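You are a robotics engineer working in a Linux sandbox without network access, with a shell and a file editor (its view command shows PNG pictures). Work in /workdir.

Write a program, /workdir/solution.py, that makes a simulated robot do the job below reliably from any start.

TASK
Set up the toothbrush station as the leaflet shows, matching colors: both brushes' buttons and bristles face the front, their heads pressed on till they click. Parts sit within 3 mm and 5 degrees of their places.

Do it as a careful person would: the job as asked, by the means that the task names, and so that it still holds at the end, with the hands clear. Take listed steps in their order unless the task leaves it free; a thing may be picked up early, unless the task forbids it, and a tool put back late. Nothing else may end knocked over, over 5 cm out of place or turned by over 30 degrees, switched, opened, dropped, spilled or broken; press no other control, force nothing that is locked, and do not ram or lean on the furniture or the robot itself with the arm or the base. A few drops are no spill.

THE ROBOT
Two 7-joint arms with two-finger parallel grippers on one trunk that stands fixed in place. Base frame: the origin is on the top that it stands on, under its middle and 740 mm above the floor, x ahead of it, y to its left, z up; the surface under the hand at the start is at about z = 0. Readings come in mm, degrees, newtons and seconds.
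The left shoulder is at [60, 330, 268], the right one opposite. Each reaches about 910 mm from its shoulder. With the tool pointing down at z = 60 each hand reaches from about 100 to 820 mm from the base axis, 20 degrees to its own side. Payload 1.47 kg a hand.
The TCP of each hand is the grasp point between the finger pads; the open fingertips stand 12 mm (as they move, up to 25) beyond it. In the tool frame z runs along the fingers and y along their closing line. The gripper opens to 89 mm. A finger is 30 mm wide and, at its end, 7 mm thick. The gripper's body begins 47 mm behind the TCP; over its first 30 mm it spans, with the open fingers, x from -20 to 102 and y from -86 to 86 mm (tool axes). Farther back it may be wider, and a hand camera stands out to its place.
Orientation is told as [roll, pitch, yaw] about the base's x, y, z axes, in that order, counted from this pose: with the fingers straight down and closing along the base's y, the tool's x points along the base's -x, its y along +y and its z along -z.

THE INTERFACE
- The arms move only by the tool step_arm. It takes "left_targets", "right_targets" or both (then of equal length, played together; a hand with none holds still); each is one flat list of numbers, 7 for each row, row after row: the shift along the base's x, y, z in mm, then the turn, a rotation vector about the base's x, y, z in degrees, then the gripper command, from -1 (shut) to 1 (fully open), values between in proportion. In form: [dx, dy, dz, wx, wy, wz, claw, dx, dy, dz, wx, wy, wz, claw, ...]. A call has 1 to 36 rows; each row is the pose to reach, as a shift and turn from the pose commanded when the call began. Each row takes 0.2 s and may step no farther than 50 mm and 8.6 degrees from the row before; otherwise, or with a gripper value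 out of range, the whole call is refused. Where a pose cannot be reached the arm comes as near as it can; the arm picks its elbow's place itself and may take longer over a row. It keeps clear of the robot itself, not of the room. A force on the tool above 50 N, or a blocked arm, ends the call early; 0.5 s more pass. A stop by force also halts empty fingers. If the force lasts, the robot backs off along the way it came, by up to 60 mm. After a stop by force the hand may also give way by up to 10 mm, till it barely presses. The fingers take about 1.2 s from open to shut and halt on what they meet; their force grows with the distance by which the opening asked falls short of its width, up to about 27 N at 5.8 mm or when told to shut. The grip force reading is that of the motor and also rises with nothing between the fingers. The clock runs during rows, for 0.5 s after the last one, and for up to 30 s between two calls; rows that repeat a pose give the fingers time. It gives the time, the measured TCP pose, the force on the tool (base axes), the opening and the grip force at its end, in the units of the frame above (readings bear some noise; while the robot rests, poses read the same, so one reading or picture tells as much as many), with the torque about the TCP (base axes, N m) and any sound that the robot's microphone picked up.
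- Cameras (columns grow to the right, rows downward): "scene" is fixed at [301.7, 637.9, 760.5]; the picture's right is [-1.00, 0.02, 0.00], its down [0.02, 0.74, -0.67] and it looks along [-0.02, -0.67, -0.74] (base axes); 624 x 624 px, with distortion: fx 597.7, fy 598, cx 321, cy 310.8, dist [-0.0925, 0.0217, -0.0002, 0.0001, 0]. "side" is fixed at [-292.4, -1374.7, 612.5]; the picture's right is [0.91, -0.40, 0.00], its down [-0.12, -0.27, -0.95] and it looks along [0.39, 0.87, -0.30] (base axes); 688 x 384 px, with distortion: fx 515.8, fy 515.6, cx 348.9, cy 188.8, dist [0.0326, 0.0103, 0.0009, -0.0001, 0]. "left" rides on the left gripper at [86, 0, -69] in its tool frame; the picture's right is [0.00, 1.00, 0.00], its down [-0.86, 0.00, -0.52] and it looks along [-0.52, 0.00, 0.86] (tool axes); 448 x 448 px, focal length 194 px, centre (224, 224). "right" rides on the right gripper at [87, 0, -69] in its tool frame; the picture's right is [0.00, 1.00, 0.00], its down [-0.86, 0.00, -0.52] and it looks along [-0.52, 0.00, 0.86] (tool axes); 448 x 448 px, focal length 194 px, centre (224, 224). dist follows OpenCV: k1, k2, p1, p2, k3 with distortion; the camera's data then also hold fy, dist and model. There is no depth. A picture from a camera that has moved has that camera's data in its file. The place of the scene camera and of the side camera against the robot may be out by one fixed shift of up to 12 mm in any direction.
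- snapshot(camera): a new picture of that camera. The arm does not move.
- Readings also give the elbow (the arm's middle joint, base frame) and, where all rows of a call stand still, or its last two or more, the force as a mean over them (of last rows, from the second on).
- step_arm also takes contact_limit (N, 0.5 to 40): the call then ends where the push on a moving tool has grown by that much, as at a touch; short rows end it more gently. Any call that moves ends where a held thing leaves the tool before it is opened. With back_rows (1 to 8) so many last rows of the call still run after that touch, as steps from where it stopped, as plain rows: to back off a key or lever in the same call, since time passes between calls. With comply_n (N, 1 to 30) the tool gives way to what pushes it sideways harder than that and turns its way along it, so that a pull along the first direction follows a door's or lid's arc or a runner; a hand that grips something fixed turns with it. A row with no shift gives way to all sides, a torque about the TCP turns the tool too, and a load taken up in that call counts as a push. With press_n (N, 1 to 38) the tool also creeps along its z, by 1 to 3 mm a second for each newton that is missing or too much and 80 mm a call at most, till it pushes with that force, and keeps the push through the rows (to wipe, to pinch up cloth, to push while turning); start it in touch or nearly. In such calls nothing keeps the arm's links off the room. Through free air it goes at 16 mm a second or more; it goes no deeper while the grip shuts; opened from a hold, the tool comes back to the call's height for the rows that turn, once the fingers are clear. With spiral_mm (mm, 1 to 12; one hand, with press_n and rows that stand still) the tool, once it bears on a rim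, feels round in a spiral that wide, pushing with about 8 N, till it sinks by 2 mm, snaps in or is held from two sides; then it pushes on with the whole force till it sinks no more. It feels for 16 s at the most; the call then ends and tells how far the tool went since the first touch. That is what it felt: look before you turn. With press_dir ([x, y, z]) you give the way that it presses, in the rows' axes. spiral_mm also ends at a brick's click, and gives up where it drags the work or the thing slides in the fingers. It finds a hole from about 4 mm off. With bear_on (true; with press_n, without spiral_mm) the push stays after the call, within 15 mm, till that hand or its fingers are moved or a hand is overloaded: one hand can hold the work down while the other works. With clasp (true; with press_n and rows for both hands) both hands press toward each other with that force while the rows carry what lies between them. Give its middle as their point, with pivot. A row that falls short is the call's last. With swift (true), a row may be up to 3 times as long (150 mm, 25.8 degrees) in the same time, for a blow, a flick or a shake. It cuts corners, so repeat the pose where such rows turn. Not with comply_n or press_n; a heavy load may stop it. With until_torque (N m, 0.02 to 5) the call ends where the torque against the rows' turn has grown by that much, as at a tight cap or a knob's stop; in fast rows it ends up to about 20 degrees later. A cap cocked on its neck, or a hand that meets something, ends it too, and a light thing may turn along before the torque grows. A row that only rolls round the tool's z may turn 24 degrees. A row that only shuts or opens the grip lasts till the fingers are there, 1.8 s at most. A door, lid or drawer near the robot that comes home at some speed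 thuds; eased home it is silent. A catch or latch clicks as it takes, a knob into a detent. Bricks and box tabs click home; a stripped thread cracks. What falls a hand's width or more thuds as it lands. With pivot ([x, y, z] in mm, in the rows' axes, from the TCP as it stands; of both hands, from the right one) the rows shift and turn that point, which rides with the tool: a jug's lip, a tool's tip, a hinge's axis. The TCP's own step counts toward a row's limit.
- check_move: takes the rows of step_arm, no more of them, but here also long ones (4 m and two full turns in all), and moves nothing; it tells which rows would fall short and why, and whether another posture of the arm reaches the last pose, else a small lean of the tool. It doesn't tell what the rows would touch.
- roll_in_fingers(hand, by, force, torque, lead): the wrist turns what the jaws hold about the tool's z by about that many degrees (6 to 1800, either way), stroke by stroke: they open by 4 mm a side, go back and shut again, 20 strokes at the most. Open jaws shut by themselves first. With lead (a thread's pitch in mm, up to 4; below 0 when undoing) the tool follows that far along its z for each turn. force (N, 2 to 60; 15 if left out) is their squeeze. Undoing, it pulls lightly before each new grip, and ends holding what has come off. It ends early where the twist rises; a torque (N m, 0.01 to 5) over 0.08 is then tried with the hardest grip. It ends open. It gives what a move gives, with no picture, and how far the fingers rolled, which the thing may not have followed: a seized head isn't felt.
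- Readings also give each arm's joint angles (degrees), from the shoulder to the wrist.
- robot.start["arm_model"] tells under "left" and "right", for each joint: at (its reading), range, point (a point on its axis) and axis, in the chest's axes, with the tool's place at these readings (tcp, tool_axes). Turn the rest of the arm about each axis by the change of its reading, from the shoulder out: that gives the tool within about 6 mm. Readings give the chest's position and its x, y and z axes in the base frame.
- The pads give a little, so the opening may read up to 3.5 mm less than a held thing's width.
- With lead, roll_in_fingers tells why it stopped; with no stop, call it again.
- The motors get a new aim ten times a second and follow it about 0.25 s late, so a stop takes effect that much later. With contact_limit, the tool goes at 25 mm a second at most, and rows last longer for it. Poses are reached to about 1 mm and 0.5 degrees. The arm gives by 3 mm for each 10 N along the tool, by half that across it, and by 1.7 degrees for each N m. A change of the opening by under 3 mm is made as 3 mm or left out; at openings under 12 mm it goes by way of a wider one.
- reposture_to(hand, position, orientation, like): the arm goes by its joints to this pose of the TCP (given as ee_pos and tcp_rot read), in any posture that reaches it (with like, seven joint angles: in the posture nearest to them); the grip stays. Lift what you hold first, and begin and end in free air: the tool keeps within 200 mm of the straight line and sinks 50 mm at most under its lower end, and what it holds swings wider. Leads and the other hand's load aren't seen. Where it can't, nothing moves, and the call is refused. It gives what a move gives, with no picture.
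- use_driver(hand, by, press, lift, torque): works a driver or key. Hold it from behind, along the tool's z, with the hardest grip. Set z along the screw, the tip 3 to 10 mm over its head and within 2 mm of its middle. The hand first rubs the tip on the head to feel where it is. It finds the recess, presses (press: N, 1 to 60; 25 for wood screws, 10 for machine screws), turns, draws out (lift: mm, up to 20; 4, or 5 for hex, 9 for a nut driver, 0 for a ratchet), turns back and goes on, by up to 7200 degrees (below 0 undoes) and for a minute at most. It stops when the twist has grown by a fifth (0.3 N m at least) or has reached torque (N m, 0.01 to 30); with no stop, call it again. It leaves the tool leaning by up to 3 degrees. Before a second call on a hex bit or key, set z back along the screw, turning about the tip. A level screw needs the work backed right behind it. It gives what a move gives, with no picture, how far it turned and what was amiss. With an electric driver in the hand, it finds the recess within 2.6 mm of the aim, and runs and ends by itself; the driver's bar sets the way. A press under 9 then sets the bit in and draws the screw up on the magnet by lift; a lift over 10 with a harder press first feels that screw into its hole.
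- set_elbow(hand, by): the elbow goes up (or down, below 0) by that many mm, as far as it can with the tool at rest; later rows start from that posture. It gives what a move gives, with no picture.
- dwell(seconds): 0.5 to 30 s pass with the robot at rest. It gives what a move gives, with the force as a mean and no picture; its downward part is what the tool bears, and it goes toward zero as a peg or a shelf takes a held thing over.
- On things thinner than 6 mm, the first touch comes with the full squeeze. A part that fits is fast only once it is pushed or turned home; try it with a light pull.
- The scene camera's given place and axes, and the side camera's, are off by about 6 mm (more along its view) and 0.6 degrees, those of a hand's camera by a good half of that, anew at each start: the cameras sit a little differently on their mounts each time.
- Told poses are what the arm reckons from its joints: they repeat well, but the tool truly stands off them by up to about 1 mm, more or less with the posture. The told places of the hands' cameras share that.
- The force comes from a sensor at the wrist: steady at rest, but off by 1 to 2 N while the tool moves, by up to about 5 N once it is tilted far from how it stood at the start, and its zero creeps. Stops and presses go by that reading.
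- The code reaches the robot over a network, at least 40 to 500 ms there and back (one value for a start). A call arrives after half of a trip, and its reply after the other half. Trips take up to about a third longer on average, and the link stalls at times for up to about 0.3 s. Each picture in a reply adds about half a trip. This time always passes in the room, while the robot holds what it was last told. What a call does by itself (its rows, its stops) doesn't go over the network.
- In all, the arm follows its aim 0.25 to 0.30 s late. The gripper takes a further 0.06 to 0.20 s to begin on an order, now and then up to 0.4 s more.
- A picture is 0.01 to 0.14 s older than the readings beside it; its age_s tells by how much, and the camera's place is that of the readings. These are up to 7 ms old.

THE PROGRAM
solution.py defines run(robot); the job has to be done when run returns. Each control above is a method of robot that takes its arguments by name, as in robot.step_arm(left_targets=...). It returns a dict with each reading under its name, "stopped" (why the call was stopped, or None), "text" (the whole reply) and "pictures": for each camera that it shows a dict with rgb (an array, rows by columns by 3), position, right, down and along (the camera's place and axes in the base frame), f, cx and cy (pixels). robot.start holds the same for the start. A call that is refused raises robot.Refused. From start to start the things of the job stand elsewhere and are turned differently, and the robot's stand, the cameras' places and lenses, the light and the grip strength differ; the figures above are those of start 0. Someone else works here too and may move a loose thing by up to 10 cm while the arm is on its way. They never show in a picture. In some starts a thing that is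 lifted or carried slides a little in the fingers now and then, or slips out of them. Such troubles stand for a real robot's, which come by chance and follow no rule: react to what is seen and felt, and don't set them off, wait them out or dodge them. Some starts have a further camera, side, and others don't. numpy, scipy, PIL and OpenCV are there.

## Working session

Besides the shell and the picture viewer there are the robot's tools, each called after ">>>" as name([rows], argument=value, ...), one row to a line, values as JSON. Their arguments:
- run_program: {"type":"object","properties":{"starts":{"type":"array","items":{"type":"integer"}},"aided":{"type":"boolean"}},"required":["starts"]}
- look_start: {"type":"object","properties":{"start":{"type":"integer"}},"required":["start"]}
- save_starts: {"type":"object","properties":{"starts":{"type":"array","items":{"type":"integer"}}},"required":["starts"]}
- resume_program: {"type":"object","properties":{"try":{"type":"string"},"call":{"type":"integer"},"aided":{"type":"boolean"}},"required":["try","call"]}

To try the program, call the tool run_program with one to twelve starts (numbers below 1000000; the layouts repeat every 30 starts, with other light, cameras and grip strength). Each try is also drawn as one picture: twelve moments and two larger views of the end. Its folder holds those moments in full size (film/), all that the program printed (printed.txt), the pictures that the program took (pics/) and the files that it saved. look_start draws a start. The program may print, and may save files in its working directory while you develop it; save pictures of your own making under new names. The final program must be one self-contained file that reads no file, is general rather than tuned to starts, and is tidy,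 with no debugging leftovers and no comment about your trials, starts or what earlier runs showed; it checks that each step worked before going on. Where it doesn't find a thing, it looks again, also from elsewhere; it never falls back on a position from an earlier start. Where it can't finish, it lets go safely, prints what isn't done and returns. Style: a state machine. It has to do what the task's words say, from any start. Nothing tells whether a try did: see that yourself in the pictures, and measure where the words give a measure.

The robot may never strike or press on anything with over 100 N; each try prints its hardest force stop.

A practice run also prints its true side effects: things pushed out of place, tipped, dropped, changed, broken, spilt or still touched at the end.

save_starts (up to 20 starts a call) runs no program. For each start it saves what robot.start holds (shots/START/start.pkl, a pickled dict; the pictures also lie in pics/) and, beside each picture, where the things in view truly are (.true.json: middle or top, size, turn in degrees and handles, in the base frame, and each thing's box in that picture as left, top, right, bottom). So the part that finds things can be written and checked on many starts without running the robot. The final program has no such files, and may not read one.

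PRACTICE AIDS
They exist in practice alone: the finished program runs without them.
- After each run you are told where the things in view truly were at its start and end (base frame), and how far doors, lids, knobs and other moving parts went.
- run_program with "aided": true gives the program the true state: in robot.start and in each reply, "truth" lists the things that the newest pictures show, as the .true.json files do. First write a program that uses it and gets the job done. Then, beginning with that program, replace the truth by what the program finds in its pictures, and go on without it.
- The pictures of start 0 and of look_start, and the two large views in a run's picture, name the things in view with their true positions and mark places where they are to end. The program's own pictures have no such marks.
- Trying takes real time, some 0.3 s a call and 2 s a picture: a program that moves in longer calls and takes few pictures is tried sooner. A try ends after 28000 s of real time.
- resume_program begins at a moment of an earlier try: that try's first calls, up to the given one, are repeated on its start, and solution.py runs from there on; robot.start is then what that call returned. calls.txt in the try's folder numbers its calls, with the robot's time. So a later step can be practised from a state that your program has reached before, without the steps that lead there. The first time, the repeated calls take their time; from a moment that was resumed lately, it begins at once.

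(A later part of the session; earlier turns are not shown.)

```bash
cd /workdir; cat src/a_geom.py src/b_things.py
```

```text
"""Sets up the toothbrush station: a state machine over two arms, guided by the hand cameras."""
import heapq
import itertools
import re
from collections import Counter, namedtuple
from contextlib import suppress
from functools import cached_property, lru_cache, partial

import cv2
import numpy as np
from scipy.spatial.transform import Rotation

# ---------------------------------------------------------------------- poses (4 x 4; mm and degrees)

X, Y, Z = np.eye(3)
SAME = np.eye(4)


def pose(at=(0, 0, 0), turn=(0, 0, 0)):
    """A pose from a place and a rotation vector."""
    out = np.eye(4)
    out[:3, :3] = cv2.Rodrigues(np.radians(np.array(turn, float)))[0]
    out[:3, 3] = at
    return out


def spin(axis, angle):
    return pose(turn=axis * angle)


def inverse(p):
    out = np.eye(4)
    out[:3, :3] = p[:3, :3].T
    out[:3, 3] = -p[:3, :3].T @ p[:3, 3]
    return out


def apply(p, points):
    return np.asarray(points, float) @ p[:3, :3].T + p[:3, 3]


def unit(v):
    return v / np.maximum(np.linalg.norm(v, axis=-1, keepdims=True), 1e-9)


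def turn_between(a, b):
    """The rotation vector, in base axes, that takes pose a's axes to pose b's."""
    return Rotation.from_matrix(b[:3, :3] @ a[:3, :3].T).as_rotvec(degrees=True)


def angle_between(a, b):
    return float(np.linalg.norm(turn_between(a, b)))


def distance(a, b):
    return float(np.linalg.norm(a[:3, 3] - b[:3, 3]))


def blend(a, b, share):
    out = pose(turn=turn_between(a, b) * share) @ a
    out[:3, 3] = a[:3, 3] + (b[:3, 3] - a[:3, 3]) * share
    return out


def lean(p):
    """The angle of a pose's z from straight up."""
    return float(np.degrees(np.arccos(np.clip(p[2, 2], -1, 1))))


def lean_and_yaw(p):
    """Splits a pose's turn into a yaw and the level rotation vector that then tips it."""
    tip = unit(np.cross(Z, p[:3, 2])) * lean(p)
    level = pose(turn=-tip) @ p
    return tip, float(np.degrees(np.arctan2(level[1, 0], level[0, 0])))


def upright(p):
    return pose(p[:3, 3], Z * lean_and_yaw(p)[1])


def nearest_turn(angle, to=0.0):
    return to + (angle - to + 180) % 360 - 180


DOWN = spin(Y, 180)


def tool_pose(at, yaw=0.0, pitch=0.0, roll=0.0):
    return pose(at) @ spin(Z, yaw) @ spin(Y, pitch) @ spin(X, roll) @ DOWN


# ---------------------------------------------------------------------- convex solids

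class Solid:
    """A convex solid lofted through a stack of outlines, with sample points along its edges."""

    def __init__(self, rings, material, step=2.0):
        rings = np.array(rings, float)
        k, n, _ = rings.shape
        self.rings, self.material, self.corners = rings, material, rings.reshape(-1, 3)
        self.middle = self.corners.mean(0)
        self.radius = np.linalg.norm(self.corners - self.middle, axis=1).max()
        ahead = np.roll(rings, -1, axis=1)
        sides = np.cross(ahead[:-1] - rings[:-1], rings[1:] - rings[:-1]).reshape(-1, 3)
        caps = [np.cross(r - r.mean(0), a - r.mean(0)).sum(0) for r, a in zip(rings[[0, -1]], ahead[[0, -1]])]
        anchors = np.vstack([rings[:-1].reshape(-1, 3), rings[0, :1], rings[-1, :1]])
        normals = unit(np.vstack([sides, caps]))
        self.normals = normals * np.sign(((anchors - self.middle) * normals).sum(1))[:, None]
        self.offsets = (anchors * self.normals).sum(1)
        side = np.arange((k - 1) * n).reshape(k - 1, n)
        layers = np.vstack([np.full(n, side.size), side, np.full(n, side.size + 1)])
        starts = np.vstack([self.corners, rings[:-1].reshape(-1, 3)])
        spans = np.vstack([ahead.reshape(-1, 3), rings[1:].reshape(-1, 3)]) - starts
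        faces = np.vstack([np.stack([layers[:-1].ravel(), layers[1:].ravel()], 1),
                           np.stack([side.ravel(), np.roll(side, 1, axis=1).ravel()], 1)])
        counts = np.maximum(1, np.round(np.linalg.norm(spans, axis=1) / step)).astype(int)
        edge = np.repeat(np.arange(len(counts)), counts)
        share = np.concatenate([(np.arange(c) + 0.5) / c for c in counts])
        self.points = starts[edge] + spans[edge] * share[:, None]
        self.spans = spans[edge] / counts[edge, None]
        self.faces = faces[edge]
        self.sharp = (self.normals[self.faces[:, 0]] * self.normals[self.faces[:, 1]]).sum(1) < 0.6

    def outline(self, eye):
        """Which edge samples lie on the silhouette or on a crease that faces the eye."""
        front = (self.normals @ eye > self.offsets)[self.faces]
        return (front[:, 0] != front[:, 1]) | (self.sharp & front[:, 0])

    def hit(self, eye, rays):
        """How far along each unit ray the solid begins (inf where it is missed)."""
        depth = np.full(len(rays), np.inf)
        to = self.middle - eye
        near = np.flatnonzero(to @ to - (rays @ to) ** 2 < self.radius ** 2)
        if len(near):
            rate = rays[near] @ self.normals.T
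            at = (self.offsets - self.normals @ eye) / np.where(rate == 0, 1e-12, rate)
            enter = np.where(rate < 0, at, -np.inf).max(1)
            leave = np.where(rate >= 0, at, np.inf).min(1)
            depth[near] = np.where((enter < leave) & (enter > 0), enter, np.inf)
        return depth

    def room(self, points):
        """A lower bound of each point's distance from the solid (below 0 inside)."""
        return (points @ self.normals.T - self.offsets).max(1)

    def skin(self, count):
        """Points spread over the surface, and their outward normals."""
        rings = np.vstack([self.rings[:1] * 0 + self.rings[0].mean(0), self.rings,
                           self.rings[:1] * 0 + self.rings[-1].mean(0)])
        ahead = np.roll(rings, -1, axis=1)
        triangles = np.concatenate([np.stack([rings[:-1], ahead[:-1], rings[1:]], 2),
                                    np.stack([ahead[1:], rings[1:], ahead[:-1]], 2)]).reshape(-1, 3, 3)
        areas = np.linalg.norm(np.cross(triangles[:, 1] - triangles[:, 0], triangles[:, 2] - triangles[:, 0]), axis=1)
        chosen = np.searchsorted(np.cumsum(areas) / areas.sum(), (np.arange(count) + 0.5) / count)
        shares = np.random.default_rng(0).dirichlet(np.ones(3), count)
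        points = (triangles[chosen] * shares[:, :, None]).sum(1)
        return points, self.normals[(points @ self.normals.T - self.offsets).argmax(1)]


def lathe(profile, material, place=SAME, sides=32):
    """A solid of revolution about z from (z, radius) pairs."""
    angles = np.arange(sides) * 2 * np.pi / sides
    grow = 2 / (1 + np.cos(np.pi / sides))
    rings = [np.stack([r * grow * np.cos(angles), r * grow * np.sin(angles), np.full(sides, z)], 1)
             for z, r in profile]
    return Solid(apply(place, rings), material)


def block(xs, ys, zs, material, corner=0.0, place=SAME, step=2.0):
    """A box whose edges along z are rounded by corner."""
    outline = [(xs[i] + corner * (np.cos(a) + 1 - 2 * i), ys[j] + corner * (np.sin(a) + 1 - 2 * j))
               for quarter, (i, j) in enumerate([(1, 1), (0, 1), (0, 0), (1, 0)])
               for a in np.radians(90 * quarter + np.linspace(0, 90, 6 if corner else 1))]
    return Solid(apply(place, [[(x, y, z) for x, y in outline] for z in zs]), material, step)


def wedge(*layers):
    """A solid of the gripper through level rectangles, each given as (z, xs, ys)."""
    return Solid([[(xs[1], ys[1], z), (xs[0], ys[1], z), (xs[0], ys[0], z), (xs[1], ys[0], z)]
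                  for z, xs, ys in layers], "hidden", step=50)


# ---------------------------------------------------------------------- the things and the gripper
# A part's own frame has its origin at its foot, x to its back, y to its left and z up.

BOARD_TOP = 8.0
BOARD_HALF = np.array([160.0, 390.0])
BASE_TOP = 26.0

# Where the fingers may take a part: a point on its axis, the width there, how far the tips go past the
# point, the yaws of the hand that are allowed (None: any) and a cost.
Hold = namedtuple("Hold", "at width depth yaws cost")

# Where a part belongs: on what, its place there, the way in, that way's length past the mouth, from how
# far out the part starts along it, and how high above its resting place it goes in.
Seat = namedtuple("Seat", "on at way length hover lift", defaults=[0])


class Thing:
    """A rigid thing. Its pose is in the base frame, or in the tool's frame while an arm holds it."""

    def __init__(self, name, solids, key=0, grain=4.0, holds=(), seat=None, faced=False):
        self.name, self.solids, self.holds, self.seat, self.faced = name, solids, holds, seat, faced
        self.key, self.grain = solids[key], grain
        self.corners = np.vstack([s.corners for s in solids])
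        self.low, self.high = self.corners.min(0), self.corners.max(0)
        self.middle = self.pivot = (self.low + self.high) / 2
        self.pose = self.holder = None
        self.placed = self.clicked = False

    @property
    def clicks(self):
        """Whether it is a push fit on another part."""
        return self.seat.on.seat is not None

    @property
    def centre(self):
        return apply(self.pose, self.middle)

    @lru_cache(None)
    def cloud(self):
        """Surface points a few millimetres apart."""
        points = np.vstack([s.points for s in self.solids] + [s.skin(int(s.radius ** 2) + 20)[0] for s in self.solids])
        return points[np.unique(np.round(points / max(4.0, self.grain * 0.7)), axis=0, return_index=True)[1]]

    @lru_cache(None)
    def probes(self):
        """Surface points that show, with their normals and tints."""
        found = []
        for solid in self.solids:
            points, normals = solid.skin(max(32, 160 // len(self.solids), int(2 * solid.radius)))
            bare = np.all([other.room(points + normals * 0.5) > 0 for other in self.solids], axis=0)
            tints = np.full(bare.sum(), TINT_OF[MATERIALS.index(solid.material)], np.int32)
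            found.append((points[bare].astype(np.float32), normals[bare].astype(np.float32), tints))
        return [np.concatenate(column) for column in zip(*found)]


def make_walls(board):
    """What stands round the board and is kept clear of: the table, the leaflet, and what lies past either end."""
    x, y = BOARD_HALF
    walls = [wedge((-100, (-900, 900), (-900, 900)), (-BOARD_TOP, (-900, 900), (-900, 900))),
             wedge((-100, (-x, x), (-y, y)), (0, (-x, x), (-y, y))),
             wedge((-BOARD_TOP, (x + 16, x + 400), (-260, 260)), (265, (x + 150, x + 400), (-260, 260)))]
    walls += [wedge((-BOARD_TOP, (-x, x + 400), sorted((side * (y + 12), side * 900))),
                    (80, (-x, x + 400), sorted((side * (y + 70), side * 900)))) for side in (1, -1)]
    return [Solid(apply(board.pose, wall.rings), "hidden", step=500) for wall in walls]


def make_board():
    return Thing("board", [block((-160, 160), (-390, 390), (-BOARD_TOP, 0), "board", 12, step=8)], grain=24, faced=True)


def make_base():
    solids = [lathe([(BASE_TOP, 18.5), (48, 18.5)], colour, pose((-18, y, 0)))
              for colour, y in (("pink", -30), ("blue", 30))]
    solids += [block((-50, 50), (-130, 130), (0, BASE_TOP), "grey", 15),
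               block((-50.05, -49), (-46.2, 46.2), (4.2, 19), "black"),
               lathe([(BASE_TOP, 15), (42, 15)], "white", pose((31, 0, 0)))]
    solids += [lathe([(BASE_TOP, 25), (30, 25), (34, 23)], "white", pose((0, y, 0))) for y in (92, -92)]
    for colour, y in (("green", -80), ("yellow", -104)):
        solids += [lathe([(33, 9.3), (34.1, 9.3)], colour, pose((0, y, 0)), 16),
                   lathe([(34, 2.5), (48, 2.5), (50, 1)], "white", pose((0, y, 0)), 8)]
    return Thing("base", solids, grain=8, faced=True)


def make_drawer(base):
    solids = [block((0, 72.4), (-44.7, 44.7), (0, 12), "white", 3), block((-4, 0), (-50, 50), (0, 18.5), "white"),
              block((-24, -4), (-8, 8), (0, 18), "white", 1)]
    holds = [Hold((-22.5, 0, 10), 16, 7, (0, 180), 0), Hold((-20, 0, 9), 16, 3, (0, 180), 2)]
    return Thing("drawer", solids, 0, 8, holds, Seat(base, (-50, 0, 4.2), X, 72.4, 90, 1.8), faced=True)


def make_timer(base):
    solids = [lathe([(71, 10.8), (79.5, 10.8)], "orange"), lathe([(0, 10.8), (8, 10.8)], "orange"),
              lathe([(8, 10.5), (71, 10.5)], "tube")]
    holds = [Hold((0, 0, 68), 21.6, 15, None, 0), Hold((0, 0, 45), 21.6, 10, None, 2),
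             Hold((0, 0, 14), 21.6, 12, None, 3)]
    return Thing("sand timer", solids, 0, 4, holds, Seat(base, (31, 0, BASE_TOP), -Z, 16, 46))


def make_head(colour, seat, depth):
    solids = [block((-11, -2.3), (-4, 4), (59.5, 76), colour), lathe([(0, 6.3), (1, 6.9), (10, 6.9)], colour, sides=16),
              lathe([(10, 7), (24, 7), (36, 4.6)], "white", sides=16), lathe([(36, 4.6), (54.5, 3.2)], "white", sides=16),
              block((-2.3, 2.6), (-5.3, 5.3), (54.5, 77.5), "white", 1.5)]
    holds = [Hold((0, 0, 70), 10.7, depth, (0,), 0), Hold((0, 0, 70), 10.7, depth, (180,), 12),
             Hold((0, 0, 16), 14, 6, None, 22)]
    return Thing(colour + " head", solids, 0, 3, holds, seat, faced=True)


def make_cover(base):
    solids = [lathe([(91.5, 29), (93.5, 28.8), (95.5, 26.5)], "lid"), lathe([(0, 28.8), (91.5, 28.8)], "glass"),
              lathe([(95.5, 8.7), (106, 8.7), (108.5, 7.4), (110, 4.5)], "white", sides=16)]
    holds = [Hold((0, 0, 104), 17.5, 6, None, 0), Hold((0, 0, 72), 58, 12, None, 6)]
    return Thing("cover", solids, 0, 4, holds, Seat(base, (0, -92, BASE_TOP), -Z, 8, 110))


def make_cup(base):
    holds = [Hold((0, 0, 68), 53.5, 12, None, 0), Hold((0, 0, 48), 54.5, 12, None, 2),
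             Hold((0, 0, 16), 56, 12, None, 3)]
    return Thing("cup", [lathe([(0, 28.3), (78.5, 25.9), (80, 24.4)], "red")], 0, 8, holds,
                 Seat(base, (0, 92, BASE_TOP), -Z, 8, 36))


def make_handle(colour, base, y):
    solids = [lathe([(85, 14), (110, 13.25), (139.6, 10.95), (146.6, 6.3)], colour),
              lathe([(0, 13), (2, 14), (85, 14)], "white"),
              lathe([(146.6, 2.5), (162.4, 2.5), (165, 1)], "steel", sides=8),
              lathe([(12, 5.1), (14.6, 5.1)], "white", pose((0, 0, 103.1), (0, -90, 0)), 16)]
    holds = [Hold((0, 0, 128), 24.4, 13, (0, 15, -15, 30, -30), 0),
             Hold((0, 0, 128), 24.4, 13, (180, 165, -165, 150, -150), 14), Hold((0, 0, 66), 28, 8, None, 14)]
    return Thing(colour + " handle", solids, 0, 5, holds, Seat(base, (-18, y, BASE_TOP), -Z, 22, 50), faced=True)


def make_parts(base):
    """The parts in the leaflet's order."""
    pink, blue = make_handle("pink", base, -30), make_handle("blue", base, 30)
    spares = [make_head(colour, Seat(base, (0, y, 34), -Z, 16, 42), 5)
              for colour, y in (("green", -80), ("yellow", -104))]
    heads = [make_head(colour, Seat(handle, (0, 0, 146.6), -Z, 18.4, 44), 13)
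             for colour, handle in (("blue", blue), ("pink", pink))]
    return [make_drawer(base), make_timer(base), *spares, make_cover(base), make_cup(base), pink, blue, *heads]


def tip_reach(gap):
    """How far the fingertips stand beyond the TCP at this opening."""
    return float(np.sqrt(55 ** 2 - (gap / 2 - 8.9) ** 2) - 30)


@lru_cache(None)
def gripper(gap):
    """The hand's solids in the tool frame, for an opening in whole millimetres."""
    tip, half, elbow, wide, link = tip_reach(gap), gap / 2, 53 + 0.4 * gap, (-15, 15), (-17, 17)
    solids = []
    for side in (1, -1):
        def across(inner, outer):
            return sorted((side * inner, side * outer))
        solids += [wedge((tip - 6, wide, across(half, half + 7)), (tip, wide, across(half, half + 7))),
                   wedge((tip - 38, wide, across(half, half + 12)), (tip - 6, wide, across(half, half + 12))),
                   wedge((tip - 58, link, across(half, elbow)), (tip - 38, link, across(half, half + 18))),
                   wedge((-70, link, across(10, elbow)), (tip - 58, link, across(half, elbow)))]
    return solids + [wedge((-130, (-37, 37), (-52, 52)), (-47, (-25, 25), (-52, 52))),
                     wedge((-120, (-60, -30), (-25, 25)), (-75, (-60, -30), (-25, 25))),
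                     wedge((-130, (30, 108), (-16, 16)), (-96, (30, 108), (-16, 16)), (-58, (68, 108), (-16, 16))),
                     lathe([(-300, 62), (-170, 62), (-130, 48)], "hidden", sides=8)]
```

```bash
cd /workdir; cat src/c_sight.py
```

```text
# ---------------------------------------------------------------------- pictures

# Each material's log brightness, log red/green and log blue/green, counted from the board's.
# The first ten are told apart by their tint; the rest count as white.
COLOURS = {
    "white": (0.1, 0.135, 0.08), "board": (0, 0, 0), "glass": (-0.25, 0.0, 0.06), "lid": (-0.1, 0.05, 0.125),
    "red": (-0.85, 1.05, -0.06), "orange": (-0.5, 0.62, -0.55), "blue": (-0.85, -0.29, 0.6), "pink": (-0.55, 0.69, 0.31),
    "green": (-0.55, -0.36, -0.44), "yellow": (-0.25, 0.28, -0.78),
    "table": (0.25, 0.16, 0.03), "grey": (-0.6, 0.14, 0.14), "black": (-1.8, 0.13, 0.13),
    "steel": (-0.5, 0.15, 0.09), "tube": (-0.2, 0.1, 0.02), "hidden": (0, 0, 0),
}
SPREADS = (0.05, 0.027, 0.027, 0.03, 0.09, 0.09, 0.1, 0.08, 0.07, 0.08)
MATERIALS = list(COLOURS)
PALETTE = np.array([COLOURS[m] for m in MATERIALS])
TINTS = len(SPREADS)
TINT_OF = np.array([m if m < TINTS else 0 for m in range(len(MATERIALS))])
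WHITE, BOARD, GLASS, LID, TABLE, HIDDEN = map(MATERIALS.index, ("white", "board", "glass", "lid", "table", "hidden"))


def colour_features(rgb):
    log = np.log(np.maximum(rgb, 0) + 10.0)
    return np.stack([log.mean(-1), log[..., 0] - log[..., 1], log[..., 2] - log[..., 1]], -1)


def board_colour(rgb, guess):
    """The tint of the board: the common one nearest to the guess or, with no guess, the greenest common one."""
    features = colour_features(rgb[::3, ::3]).reshape(-1, 3)
    tints = features[(features[:, 0] > 4) & (abs(features[:, 1] - features[:, 2]) < 0.6), 1:]
    tint = guess if guess is not None else np.median(tints[np.argsort(tints.sum(1))[:len(tints) // 8]], 0)
    for _ in range(4):
        near = tints[np.linalg.norm(tints - tint, axis=1) < 0.05]
        if len(near) < 1500:
            break
        tint = near.mean(0)
    return tint


def tint_shares(rgb, balance):
    """For each tint, how likely each pixel shows it. Strong colours may be paler or deeper than listed."""
    from_white = colour_features(rgb)[..., 1:] - (balance + PALETTE[0, 1:]).astype(np.float32)
    red, blue = np.moveaxis(from_white, -1, 0) * np.clip((252 - rgb.min(-1)) / 25, 0, 1)
    likes = []
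    for (a, b), spread in zip((PALETTE[:TINTS, 1:] - PALETTE[0, 1:]).tolist(), SPREADS):
        strength = a * a + b * b
        share = np.clip((red * a + blue * b) / strength, 0.45, 1.4) if strength > 0.1 else 1
        miss = ((red - share * a) ** 2 + (blue - share * b) ** 2) / spread ** 2
        likes.append(np.square(np.square(np.square(1 / (1 + miss / 12)))) * (0.2 if strength > 0.1 else 1))
    shares = np.array(likes) / (sum(likes) + 1e-4)
    shares[[GLASS, LID]] = shares[GLASS] + shares[LID] + 0.35 * shares[WHITE]
    shares[GLASS] += 0.25 * shares[BOARD]
    return shares


class Camera:
    """What is learnt about a hand's camera: how it truly sits on its mount, and its colour cast."""

    def __init__(self):
        self.mount, self.balance = np.zeros(6), None


class View:
    """A picture from a hand's camera, taken with the tool at a known pose."""

    def __init__(self, camera, picture, tool, hands):
        self.camera, self.tool, self.hands = camera, tool, hands
        self.rgb = picture["rgb"].astype(np.float32)
        self.size = np.array(self.rgb.shape[1::-1])
        self.focal, self.centre = float(picture["f"]), np.array([picture["cx"], picture["cy"]]) - 0.5
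        self.told = pose(picture["position"])
        self.told[:3, :3] = Rotation.from_matrix(
            np.array([picture["right"], picture["down"], picture["along"]]).T).as_matrix()
        self.sway = np.zeros(4)
        self.balance = camera.balance = board_colour(self.rgb, camera.balance)

    @property
    def pose(self):
        return self.told @ pose(self.camera.mount[:3] + self.sway[:3], self.camera.mount[3:])

    @cached_property
    def tints(self):
        return tint_shares(cv2.GaussianBlur(self.rgb, (0, 0), 0.7), self.balance)

    def frame_of(self, thing):
        """The frame in which a thing's pose is kept."""
        return self.tool if thing.holder else SAME

    def pixels(self, local):
        return self.centre + self.focal * local[..., :2] / np.maximum(local[..., 2:], 1)

    def colours(self, pixels):
        flat = pixels.reshape(len(pixels), -1, 2).astype(np.float32)
        found = cv2.remap(self.rgb, flat[..., 0], flat[..., 1], cv2.INTER_CUBIC, borderMode=cv2.BORDER_REPLICATE)
        return found.reshape(*pixels.shape[:-1], 3)

    def cast(self, pixels, things):
        """What should show at these pixels: its distance, its material and its solid's id."""
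        rays = unit(np.hstack([(pixels - self.centre) / self.focal, np.ones((len(pixels), 1))]))
        depth, material, solid_id = np.full(len(rays), np.inf), np.full(len(rays), TABLE), np.zeros(len(rays), int)
        eye = self.pose
        for solids, place in self.hands + [(t.solids, self.frame_of(t) @ t.pose) for t in things]:
            local = inverse(place) @ eye
            turned = rays @ local[:3, :3].T
            for solid in solids:
                found = solid.hit(local[:3, 3], turned)
                nearer = found < depth
                depth[nearer], material[nearer], solid_id[nearer] = (
                    found[nearer], MATERIALS.index(solid.material), id(solid))
        return depth, material, solid_id


# ---------------------------------------------------------------------- fitting outlines to edges

# The visible edge samples of a thing in a view: the points, how a shift of each moves it across its edge
# (camera axes), its miss in pixels, its length, its clearness, the step in brightness and the outward side.
Edges = namedtuple("Edges", "points slopes miss length clear step outward")


def expected_edges(view, thing, things):
    """The samples of a thing's outline that should show, with the change of colour across each."""
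    place = inverse(view.pose) @ view.frame_of(thing) @ thing.pose
    eye = inverse(place)[:3, 3]
    chosen = [(s, s.outline(eye)) for s in thing.solids]
    points = apply(place, np.vstack([s.points[shows] for s, shows in chosen]))
    spans = np.vstack([s.spans[shows] for s, shows in chosen]) @ place[:3, :3].T
    owner = np.concatenate([np.full(shows.sum(), id(s)) for s, shows in chosen])
    at, along = view.pixels(points), view.pixels(points + spans / 2) - view.pixels(points - spans / 2)
    keep = (at > 5).all(1) & (at < view.size - 6).all(1) & (points[:, 2] > 20) & (np.hypot(*along.T) > 0.2)
    points, owner, at, along = points[keep], owner[keep], at[keep], along[keep]
    across = unit(along[:, ::-1] * (-1, 1))
    depth, material, solid = (column.reshape(4, -1) for column in view.cast(
        np.vstack([at + across * step for step in (-0.4, 0.4, -1.6, 1.6)]), things))
    own = solid[:2] == owner
    keep = own.any(0) & (own | (depth[:2] > np.linalg.norm(points, axis=1) - 2.5)).all(0)
    keep &= (material[:2] == material[2:]).all(0) & (material != HIDDEN).all(0)
    keep &= (material[0] != material[1]) & (own | (material[:2] != GLASS)).all(0)
    change, outward = PALETTE[material[1]] - PALETTE[material[0]], 1.0 * own[0] - own[1]
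    return points[keep], at[keep], along[keep], change[keep], outward[keep]


def find_edges(view, thing, things, reach):
    """Looks for each expected edge within reach pixels of where it should be."""
    points, at, along, change, outward = expected_edges(view, thing, things)
    if not len(points):
        return None
    length, along = np.minimum(np.hypot(*along.T), 3), unit(along)
    across, rows = along[:, ::-1] * (-1, 1), np.arange(len(at))
    steps = np.arange(-reach - 1, reach + 1.01, 0.25)
    lines = at[:, None] + steps[:, None] * across[:, None]
    profile = np.mean([view.colours(lines + side * along[:, None]) for side in (-0.8, 0, 0.8)], 0)
    features = colour_features(profile)
    rise = features[:, 8:] - features[:, :-8]
    tint = change[:, 1:] / np.maximum(np.linalg.norm(change[:, 1:], axis=1), 0.08)[:, None]
    score = (rise[..., 1:] * tint[:, None]).sum(-1) + np.where(
        abs(change[:, :1]) > 0.65, 0.5 * rise[..., 0] * np.sign(change[:, :1]), 0.2 * abs(rise[..., 0]))
    best = (score * np.exp(-0.5 * (steps[4:-4] / reach) ** 2)).argmax(1)
    level = (profile * unit(profile[rows, best + 8] - profile[rows, best])[:, None]).sum(-1)
    steep, miss = np.maximum(level[:, 4:] - level[:, :-4], 0) ** 2 + 1e-9, steps[4:-4][best]
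    for _ in range(4):
        weight = steep * np.exp(-0.5 * (steps[2:-2] - miss[:, None]) ** 2)
        miss = (weight * steps[2:-2]).sum(1) / weight.sum(1)
    slopes = np.column_stack([across, -(across * points[:, :2]).sum(1) / points[:, 2]]) * view.focal / points[:, 2:]
    clear = np.clip((score[rows, best] - 0.02) / 0.06, 0, 1)
    return Edges(points, slopes, miss, length, clear, np.tanh(2 * rise[rows, best, 0]), outward)


# How far a pose may be off, as shifts along and turns about the axes of the frame that it is kept in.
LEVEL = (10, 10, 0.5, 0.2, 0.2, 20)
ANYHOW = (10, 10, 4, 10, 10, 20)
MOUNT = (4, 4, 6, 0.4, 0.4, 0.4)
# A view may be off by a shift in mm; bright patches and whole things may look larger by some pixels.
SWAY = (0.5, 0.5, 0.5, 0.3)
SWELL = 0.25

Match = namedtuple("Match", "share length")


def edge_rates(view, thing, edges, part, unknowns):
    """How each edge sample moves with the unknowns of a fit."""
    eye = inverse(view.frame_of(thing)) @ view.pose
    slopes, arms = edges.slopes @ eye[:3, :3].T, apply(eye, edges.points) - apply(thing.pose, thing.pivot)
    rates = np.zeros((len(slopes), unknowns))
    rates[:, part[thing]] = np.column_stack([slopes, np.radians(np.cross(arms, slopes)), edges.outward])
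    rates[:, part[view]] = np.column_stack([-edges.slopes, edges.step])
    if view.camera in part:
        rates[:, part[view.camera]] = -np.hstack([edges.slopes, np.radians(np.cross(edges.points, edges.slopes))])
    return rates


def firmness_of(thing, sigmas):
    """How firmly a fit keeps to a pose. A faced thing may spin about its own axis as about the frame's z."""
    axis = np.r_[0, 0, 0, thing.pose[:3, 2], 0]
    firmness = np.linalg.inv(np.diag(np.square(sigmas)) + np.outer(axis, axis) * sigmas[5] ** 2)
    return firmness if thing.faced else firmness + 100 * np.outer(axis, axis)


def fit(doubts, views, things, cameras=(), reaches=(5, 3, 1.5)):
    """Shifts the things in doubts, and the mounts of these cameras, till the outlines lie on the edges.

    Gives for each thing the share of its outline that was found, and that outline's length in pixels.
    """
    before = {thing: thing.pose for thing in doubts}
    sigmas = {thing: (*doubt, SWELL) for thing, doubt in doubts.items()}
    sigmas |= {camera: MOUNT for camera in cameras} | {view: SWAY for view in views}
    ends = np.cumsum([len(sigma) for sigma in sigmas.values()])
    part = {key: slice(end - len(sigma), end) for (key, sigma), end in zip(sigmas.items(), ends)}
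    firmness = 1 / np.concatenate(list(sigmas.values())) ** 2
    for reach in reaches:
        seen = [(view, thing, find_edges(view, thing, things, reach)) for view in views for thing in doubts]
        seen = [(thing, edges, edge_rates(view, thing, edges, part, ends[-1]), edges.miss - view.sway[3] * edges.step)
                for view, thing, edges in seen if edges]
        drift = [np.r_[apply(t.pose, t.pivot) - apply(before[t], t.pivot), turn_between(before[t], t.pose), 0] for t in doubts]
        tether, change = np.diag(firmness), np.zeros(ends[-1])
        for thing in doubts:
            tether[part[thing], part[thing]] = firmness_of(thing, sigmas[thing])
        homeward = -tether @ np.concatenate(drift + [c.mount for c in cameras] + [v.sway for v in views])
        for width in reach * np.array([0.8, 0.5, 0.35, 0.35]):
            stiffness, pull = tether.copy(), homeward.copy()
            for _, edges, rates, miss in seen:
                weight = edges.length * edges.clear / (1 + ((miss - rates @ change) / width) ** 2) ** 2
                stiffness += rates.T @ (rates * weight[:, None])
                pull += rates.T @ (weight * miss)
            change = np.linalg.solve(stiffness, pull)
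        for thing in doubts:
            place, step = apply(thing.pose, thing.pivot), change[part[thing]]
            thing.pose = pose(place + step[:3], step[3:6]) @ pose(-place) @ thing.pose
        for camera in cameras:
            camera.mount = camera.mount + change[part[camera]]
        for view in views:
            view.sway = view.sway + change[part[view]]
    tally = {thing: np.zeros(2) for thing in doubts}
    for thing, edges, rates, miss in seen:
        tally[thing] += (edges.length * edges.clear) @ (abs(miss - rates @ change) < 0.9), edges.length.sum()
    return {thing: Match(found / (length + 10), length) for thing, (found, length) in tally.items()}


# ---------------------------------------------------------------------- searching by colour

class Evidence:
    """Says how well poses of a thing agree with the colours in some views, beside the things known already."""
    STRIDE = 3

    def __init__(self, views, known):
        self.views, self.layers = views, []
        for view in views:
            columns, rows = (np.arange(1, n + 2, self.STRIDE) for n in view.size)
            grid = np.stack(np.meshgrid(columns, rows), -1)
            depth, material, _ = (a.reshape(grid.shape[:2]) for a in view.cast(grid.reshape(-1, 2), known))
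            self.layers.append((depth.astype(np.float32), np.where(material == HIDDEN, -1, TINT_OF[material])))

    def at(self, index, local, tint):
        """From -1 to 1 for points in a view's camera frame: whether their pixels have this tint."""
        view, (depth, backdrop) = self.views[index], self.layers[index]
        x, y, z = local
        scale = np.float32(view.focal) / np.maximum(z, 1)
        u, v = (x * scale + np.float32(view.centre[0] + 0.5)), (y * scale + np.float32(view.centre[1] + 0.5))
        shows = (z > 20) & (u > 0) & (v > 0) & (u < view.size[0]) & (v < view.size[1])
        u, v = (u * shows).astype(np.int32), (v * shows).astype(np.int32)
        cell = v // self.STRIDE * depth.shape[1] + u // self.STRIDE
        shows &= (depth.take(cell) + 12) ** 2 > x * x + y * y + z * z
        value, behind = 2 * view.tints.take((tint * view.size[1] + v) * view.size[0] + u) - 1, backdrop.take(cell)
        shows &= (behind != GLASS) & (behind != LID) | (tint <= LID)
        return np.where((behind == tint) | (behind < 0), np.minimum(value, 0.1), value) * shows, shows

    def of_points(self, points, tint):
        return sum(self.at(index, apply(inverse(view.pose), points).T, tint)[0] for index, view in enumerate(self.views))

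    def of_poses(self, thing, poses):
        """For each pose, the summed evidence of the thing's probes and how many of them show."""
        points, normals, tints = thing.probes()
        total = count = 0
        for index, view in enumerate(self.views):
            places = (inverse(view.pose) @ view.frame_of(thing) @ poses).astype(np.float32)
            turns, shifts = places[:, :3, :3], places[:, :3, 3]
            local = (turns.transpose(1, 0, 2).reshape(-1, 3) @ points.T).reshape(3, len(poses), -1) + shifts.T[..., None]
            facing = np.einsum("nij,ni->nj", turns, shifts) @ normals.T + (points * normals).sum(1) < 0
            value, shows = self.at(index, local, tints)
            total, count = total + (value * facing).sum(1), count + (shows & facing).sum(1)
        return total, count

    def agreement(self, thing):
        total, count = self.of_poses(thing, thing.pose[None])
        return float(total[0] / (count[0] + 15))

    def climb(self, thing, spread, rounds=5):
        """Moves a thing to the best pose nearby; it may shift, and turn about its pivot, by about spread."""
        random, mean, spread = np.random.default_rng(0), np.zeros(6), np.array(spread, float)
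        about = apply(thing.pose, thing.pivot)
        for _ in range(rounds):
            tries = mean + spread * random.standard_normal((240, 6))
            tries[0] = mean
            poses = np.tile(SAME, (len(tries), 1, 1))
            poses[:, :3, :3] = Rotation.from_rotvec(tries[:, 3:], degrees=True).as_matrix()
            poses[:, :3, 3] = tries[:, :3] + about - poses[:, :3, :3] @ about
            best = tries[np.argsort(-self.of_poses(thing, poses @ thing.pose)[0])[:24]]
            mean, spread = best.mean(0), 0.8 * best.std(0) + 0.2 * spread
        thing.pose = pose(mean[:3] + about, mean[3:]) @ pose(-about) @ thing.pose

    def face(self, thing, gain=0):
        """Spins a thing about its own axis to where it agrees best, if that is better by this gain."""
        poses = thing.pose @ np.array([spin(Z, angle) for angle in range(0, 360, 6)])
        scores = self.of_poses(thing, poses)[0]
        scores = (2 * scores + np.roll(scores, 1) + np.roll(scores, -1)) / 4
        if scores.max() > scores[0] + gain:
            thing.pose = poses[scores.argmax()]

    def guesses(self, thing, area, floor, tilt, count):
        """The likeliest distinct poses of a thing that rests within an area, each with its score."""
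        turns = resting_turns(thing, tilt)
        height = floor + np.median(turns[:, 2, :3] @ thing.key.middle + turns[:, 2, 3])
        grid = np.stack(np.meshgrid(*(np.arange(low, high, thing.grain) for low, high in zip(*area)), [height]), -1)
        likely = self.of_points(grid.reshape(-1, 3), TINT_OF[MATERIALS.index(thing.key.material)])
        likely, blur = likely.reshape(grid.shape[:2]), thing.key.radius / thing.grain / 3
        likely = cv2.GaussianBlur(likely, (0, 0), blur) - 0.7 * cv2.GaussianBlur(likely, (0, 0), 4 * blur)
        peaks = np.flatnonzero(likely == cv2.dilate(likely, np.ones((5, 5))))
        peaks = peaks[np.argsort(-likely.ravel()[peaks])[:10 if len(turns) < 50 else 4]]
        around = np.array([(i, j, 0) for i in (-1, 0, 1) for j in (-1, 0, 1)]) * thing.grain
        places = (grid.reshape(-1, 3)[peaks, None] + around).reshape(-1, 3) * (1, 1, 0) + floor * Z
        poses = np.repeat(turns[None], len(places), 0)
        poses[..., :3, 3] += places[:, None]
        poses = poses.reshape(-1, 4, 4)
        scores, found = self.of_poses(thing, poses)[0], []
        marks = poses[:, :3, :3] @ thing.corners[::len(thing.corners) // 7].T + poses[:, :3, 3:]
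        for _ in range(count):
            best = scores.argmax()
            found.append((scores[best], poses[best]))
            scores = np.where(np.linalg.norm(marks - marks[best], axis=1).mean(1) < 4 * thing.grain, -np.inf, scores)
        return found


def resting_turns(thing, tilt):
    """Ways for a thing to rest on z = 0 at this tilt, with its key solid over the origin."""
    if tilt in (0, 180):
        turns = [spin(Z, yaw) @ spin(Y, tilt) for yaw in range(0, 360, 15 if thing.faced else 360)]
    else:
        turns = [spin(Z, way) @ spin(Y, tilt) @ spin(Z, yaw)
                 for way in range(0, 360, 15) for yaw in range(0, 360, 90 if thing.faced else 360)]
    for turn in turns:
        turn[:3, 3] = *-apply(turn, thing.key.middle)[:2], -apply(turn, thing.corners)[:, 2].min()
    return np.array(turns)
```

```bash
cd /workdir; cat src/d_scene.py src/e_arms.py
```

```text
# ---------------------------------------------------------------------- where things are

# How far a held part may be off in the tool frame: as it was gripped, and after sliding between the pads.
GRIPPED = (1, 0.3, 0.7, 0.7, 2.5, 3)
SLID = (4, 0.3, 6, 0.7, 8, 5)
# How far the base, and a part that stands in its seat, may be from where they were seen last.
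STEADY = (1.5, 1.5, 0.6, 0.1, 0.1, 0.5)
SEATED = (2, 2, 0.5, 1, 1, 4)

# How far a part is from its seat: short of it along the way in, beside that way, leaning and spun.
Offset = namedtuple("Offset", "short beside lean spun")


def square(centre, half):
    return centre[:2] - half, centre[:2] + half


class Scene:
    """The board, the base and the parts, each with its pose once it has been found."""

    def __init__(self):
        self.board, self.base = make_board(), make_base()
        self.parts = make_parts(self.base)
        self.last_seen, self.walls = {}, []

    def known(self, *but):
        return [t for t in (self.board, self.base, *self.parts) if t.pose is not None and t not in but]

    def missing(self):
        """The things to be looked for, the largest first."""
        return sorted((t for t in (self.base, *self.parts) if t.pose is None), key=lambda t: (bool(t.seat), -t.key.radius))

    def floor(self, point):
        """The height of what a thing at this place stands on."""
        if self.base.pose is not None and (abs(apply(inverse(self.base.pose), point)[:2]) < (50, 130)).all():
            return self.base.pose[2, 3] + BASE_TOP
        return BOARD_TOP * (abs(apply(inverse(self.board.pose), point)[:2]) < BOARD_HALF).all()

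    def seat_pose(self, part):
        """Where a part belongs, facing the base's front."""
        return pose(apply(part.seat.on.pose, part.seat.at)) @ pose(-self.base.pose[:3, 3]) @ self.base.pose

    def offset(self, part, place):
        local = inverse(self.seat_pose(part)) @ place
        short = -local[:3, 3] @ part.seat.way
        return Offset(short, np.linalg.norm(local[:3, 3] + short * part.seat.way), lean(local),
                      abs(lean_and_yaw(local)[1]) * part.faced)

    def is_engaged(self, part):
        """Whether a part has begun to enter its seat."""
        if part.seat.on.pose is None or self.base.pose is None:
            return False
        off = self.offset(part, part.pose)
        return -4 < off.short < part.seat.length - 2 and off.beside < 5 and off.lean < 7

    def is_in_place(self, part, slack=0.0):
        if not self.is_engaged(part) or part.clicks and not part.clicked:
            return False
        off = self.offset(part, part.pose)
        return max(abs(off.short), off.beside) < 3 + slack and max(off.lean, off.spun) < 3.5 + slack + 3 * part.clicks

    def forget(self, thing):
        """Drops a thing's pose. Parts that are seated keep theirs, and follow once the base is found again."""
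        self.last_seen[thing] = thing.pose
        thing.pose, thing.holder, thing.placed, thing.pivot = None, None, False, thing.middle

    def carry_along(self, before):
        """Moves the seated parts as the base has moved from this pose."""
        for part in self.parts:
            if part.placed:
                part.pose = self.base.pose @ inverse(before) @ part.pose

    def find_board(self, views):
        self.board.pose, evidence = pose((350, 0, BOARD_TOP)), Evidence(views, [])
        for spread in (90, 40):
            evidence.climb(self.board, (spread, spread, 0, 0, 0, spread / 20), 6)
        if fit({self.board: LEVEL}, views, [self.board], reaches=(12, 8, 5, 3))[self.board].share < 0.15:
            self.board.pose = None

    def calibrate(self, views, things, reaches):
        """Fits the cameras' mounts together with these things."""
        cameras = list({view.camera: None for view in views})
        doubts = {thing: LEVEL if lean(thing.pose) < 1 else ANYHOW for thing in things}
        fit(doubts, views, self.known(), cameras, reaches)
        self.refine(self.board, views, LEVEL, (6, 3))
        self.walls = make_walls(self.board)

    def refine(self, thing, views, doubt, reaches=(5, 3, 1.5)):
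        """Fits one thing and says how well it matches, leaving the views as they were."""
        sways = [view.sway for view in views]
        match = fit({thing: doubt}, views, self.known(), reaches=reaches)[thing]
        for view, sway in zip(views, sways):
            view.sway = sway
        return match

    def settle(self, thing, views, evidence, floor):
        """Improves a guess at a thing's pose and gives its match. What nearly stands is taken to stand."""
        grain, standing = thing.grain, lean(thing.pose) < 1
        evidence.climb(thing, (grain, grain, 0, 0, 0, 8 * thing.faced) if standing else (grain, grain, 4, 10, 10, 10))
        if thing.faced and thing.key.radius < 40:
            evidence.face(thing)
        if thing is not self.base and (len(views) > 2 or not standing):
            match = self.refine(thing, views, ANYHOW, (6, 4, 3, 2))
            rise = np.radians(lean(thing.pose)) * np.ptp(thing.corners[:, :2], axis=0).max()
            if rise > 3.5 or abs(thing.pose[2, 3] - floor) > 5:
                return match
            thing.pose = pose((*thing.centre[:2], floor), Z * lean_and_yaw(thing.pose)[1]) @ pose(-thing.middle * (1, 1, 0))
        return self.refine(thing, views, LEVEL, (6, 3, 1.5))

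    def locate(self, thing, views, area):
        """Looks for a thing in an area: standing on the board first, then in every way that it can rest."""
        evidence = Evidence(views, self.known(thing))
        rests = [[(BOARD_TOP + 0.5, 0)]]
        if thing.seat:
            top = BOARD_TOP + BASE_TOP
            rests.append([(BOARD_TOP, 90), (BOARD_TOP, 180), (0, 0), (0, 90), (top, 0), (top, 90)])
        best, found = 0, None
        for ways in rests:
            guesses = [(score, floor, guess) for floor, tilt in ways
                       for score, guess in evidence.guesses(thing, area, floor, tilt, 2)]
            if thing.seat and thing.seat.on.pose is not None and self.base.pose is not None:
                seat = self.seat_pose(thing)
                guesses.append((evidence.of_poses(thing, seat[None])[0][0], seat[2, 3], seat))
            for _, floor, thing.pose in sorted(guesses, key=lambda guess: -guess[0])[:len(ways) // 2 + 2]:
                match = self.settle(thing, views, evidence, floor)
                agreement = evidence.agreement(thing)
                if match.share > 0.4 and match.length > 40 and agreement > -0.1 and match.share + agreement > best:
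                    best, found = match.share + agreement, thing.pose
            if best > 0.85:
                break
        thing.pose = found
        if found is None:
            return False
        if not thing.faced:
            way = np.degrees(np.arctan2(found[1, 2], found[0, 2])) * (lean(found) > 1)
            thing.pose = pose(found[:3, 3]) @ spin(Z, way) @ spin(Y, lean(found))
        if thing.seat:
            thing.placed = self.is_in_place(thing, 1.5)
        elif thing in self.last_seen:
            self.carry_along(self.last_seen[thing])
        return True

    def relocate(self, thing, view):
        """Looks for a thing that has left its place, nearby in the same view."""
        self.forget(thing)
        return self.locate(thing, [view], square(self.last_seen[thing][:3, 3], 140))

    def confirm(self, thing, view, doubt):
        """Measures a thing afresh; False if the view doesn't show it where it is thought to be."""
        before, evidence = thing.pose, Evidence([view], self.known(thing))
        if thing.faced and thing.key.radius < 40:
            self.refine(thing, [view], doubt, (7, 4))
            evidence.face(thing, 12)
        if self.refine(thing, [view], doubt, (7, 4, 2.5, 1.5)).share > 0.4 and evidence.agreement(thing) > -0.25:
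            return True
        thing.pose = before
        return False

    def notice_moves(self, view, *but):
        """Looks anew for each thing that the view shows to have left its place; says whether there was one."""
        evidence, gone = Evidence([view], self.known()), []
        for thing in self.known(self.board, *but):
            total, count = evidence.of_poses(thing, thing.pose[None])
            if not thing.holder and count[0] > 25 and total[0] < -0.6 * count[0]:
                gone.append(thing)
        for thing in gone:
            self.relocate(thing, view)
        return bool(gone)

    def follow_base(self, view):
        """Measures the base afresh; False if it has left its place, and is then looked for anew."""
        before = self.base.pose
        match = self.refine(self.base, [view], STEADY, (6, 3, 1.5))
        if match.length > 150 and match.share < 0.35:
            self.base.pose = before
            self.relocate(self.base, view)
            return False
        self.carry_along(before)
        return True

    def measure_held(self, part, view):
        """Measures how a part sits in the fingers, against its seat; False if the view doesn't show it there."""
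        gripped, evidence = part.pose, Evidence([view], self.known(part))
        best, start, doubt = 0, gripped, None
        for spread, handicap in ((None, 0), ((4, 0, 6, 0, 6, 5), 0.1), ((10, 0, 14, 0, 30, 10), 0.2)):
            part.pose = gripped
            if spread:
                evidence.climb(part, spread, 6)
            match = self.refine(part, [view], SLID if spread else GRIPPED, (4, 2.5, 1.5))
            score = match.share + 0.5 * evidence.agreement(part) - handicap
            if match.share > 0.35 and score > best:
                best, start, doubt = (score, part.pose, SLID) if spread else (score, gripped, GRIPPED)
        part.pose = start
        if doubt:
            fit({part: doubt, part.seat.on: SEATED, self.base: STEADY}, [view], self.known(), reaches=(4, 2.5, 1.5))
        return bool(doubt)


# ---------------------------------------------------------------------- the arms

WIDE_OPEN = 88.8
ROWS_A_CALL = 36


class Halted(Exception):
    """A move through free air ended before its goal."""


def rows_through(start, path, stride):
    """Poses along a path, no farther apart than one row may go."""
    rows = []
    for goal in path:
        count = int(np.ceil(max(distance(start, goal) / stride, angle_between(start, goal) / 8, 1)))
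        rows += [blend(start, goal, (i + 1) / count) for i in range(count)]
        start = goal
    return rows


class Arm:
    """One arm with its gripper and camera. It keeps track of the pose that is commanded: its aim."""

    def __init__(self, robot, readings, name, side):
        self.robot, self.readings, self.name, self.side = robot, readings, name, side
        self.shoulder = np.add(readings["chest position"], readings["arm_model"][name]["point"][1])
        self.camera = Camera()
        self.aim, self.opening = self.tool, self.gap

    @property
    def tool(self):
        roll, pitch, yaw = self.readings[self.name + "_tcp_rot"]
        return tool_pose(self.readings[self.name + "_ee_pos"], yaw, pitch, roll)

    @property
    def gap(self):
        return self.readings[self.name + "_finger_gap"]

    def posture(self, tool):
        """For a tool pose: its tip, its yaw without wrapping, how far the wrist is wound, and the arm's stretch."""
        tip, yaw = lean_and_yaw(tool @ DOWN)
        to_wrist = apply(tool, (0, 0, -246.8)) - self.shoulder
        bearing = np.degrees(np.arctan2(to_wrist[1], to_wrist[0]))
        winding = nearest_turn(self.side * (yaw - bearing), 165)
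        across = to_wrist - tool[:3, 2] * (to_wrist @ tool[:3, 2])
        return tip, bearing + self.side * winding, winding, np.linalg.norm(to_wrist - 76 * unit(across))

    def strain(self, tool):
        """How hard a tool pose is for this arm; inf if it is out of reach."""
        tip, _, winding, stretch = self.posture(tool)
        if not 145 < stretch < 635:
            return np.inf
        return (np.linalg.norm(tip) / 8 + max(0, 12 - winding, winding - 320) / 3
                + max(0, 200 - stretch, stretch - 480) / 15)

    def sweep(self, start, goal, stride, present=False):
        """Poses from start to goal, with the wrist turning the way that its range allows."""
        (tip0, yaw0, winding, _), (tip1, yaw1, _, _) = self.posture(start), self.posture(goal)
        if present:
            wound = self.readings[self.name + "_joint angles"][6] + 180
            yaw0 += self.side * (nearest_turn(winding, wound) - winding)
        count = int(max(distance(start, goal) / stride, np.linalg.norm([*tip1 - tip0, yaw1 - yaw0]) / 7.5)) + 1
        return [pose(start[:3, 3] * (1 - s) + goal[:3, 3] * s, tip0 * (1 - s) + tip1 * s)
                @ spin(Z, yaw0 * (1 - s) + yaw1 * s) @ DOWN for s in np.linspace(0, 1, count + 1)]

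    def targets(self, rows):
        claw = float(np.clip(2 * self.opening / WIDE_OPEN - 1, -1, 1))
        flat = [float(v) for row in rows for v in (*(row - self.aim)[:3, 3], *turn_between(self.aim, row), claw)]
        return {self.name + "_targets": flat}

    def reaches(self, rows):
        """Whether the robot expects to reach each of these poses in turn."""
        try:
            return "fall short" not in self.robot.check_move(**self.targets(rows))["text"]
        except self.robot.Refused:
            return False

    def play(self, rows, **options):
        reply = self.robot.step_arm(**self.targets(rows), **options)
        self.readings.update(reply)
        self.aim = rows[-1]
        return reply

    def move(self, path, stride=45):
        """Goes along a path through free air."""
        rows = rows_through(self.aim, path + path[-1:], stride)
        while rows:
            count = next((i for i, row in enumerate(rows) if i == ROWS_A_CALL or angle_between(self.aim, row) > 165), None)
            stopped = self.play(rows[:count])["stopped"]
            rows = rows[count:] if count else []
            if stopped or distance(self.aim, self.tool) > 5 or angle_between(self.aim, self.tool) > 4:
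                self.aim = self.tool
                raise Halted
        self.aim = blend(self.aim, self.tool, np.clip(distance(self.aim, self.tool) / 2, 0.3, 1))

    def push(self, path, limit):
        """Feels its way along a short path till the push has grown by limit newtons, and gives the reply."""
        start, goal = [self.aim, *path][-2:]
        way = (goal - start)[:3, 3]
        reply = self.play(rows_through(self.aim, path, max(4, np.linalg.norm(way) / 24))[:ROWS_A_CALL], contact_limit=limit)
        if reply["stopped"]:
            on_the_way = blend(start, goal, (self.tool - start)[:3, 3] @ way / max(way @ way, 1e-6))
            self.aim = on_the_way if distance(on_the_way, self.tool) < 3 else self.tool
        elif distance(self.aim, self.tool) > 3 + 0.3 * limit:
            self.aim = self.tool
        return reply

    def set_opening(self, opening):
        self.opening = opening
        self.play([self.aim])

    def lift_elbow(self):
        height = self.readings[self.name + "_elbow"][2]
        if height < 380:
            try:
                self.readings.update(self.robot.set_elbow(hand=self.name, by=480 - height))
            except self.robot.Refused:
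                pass
```

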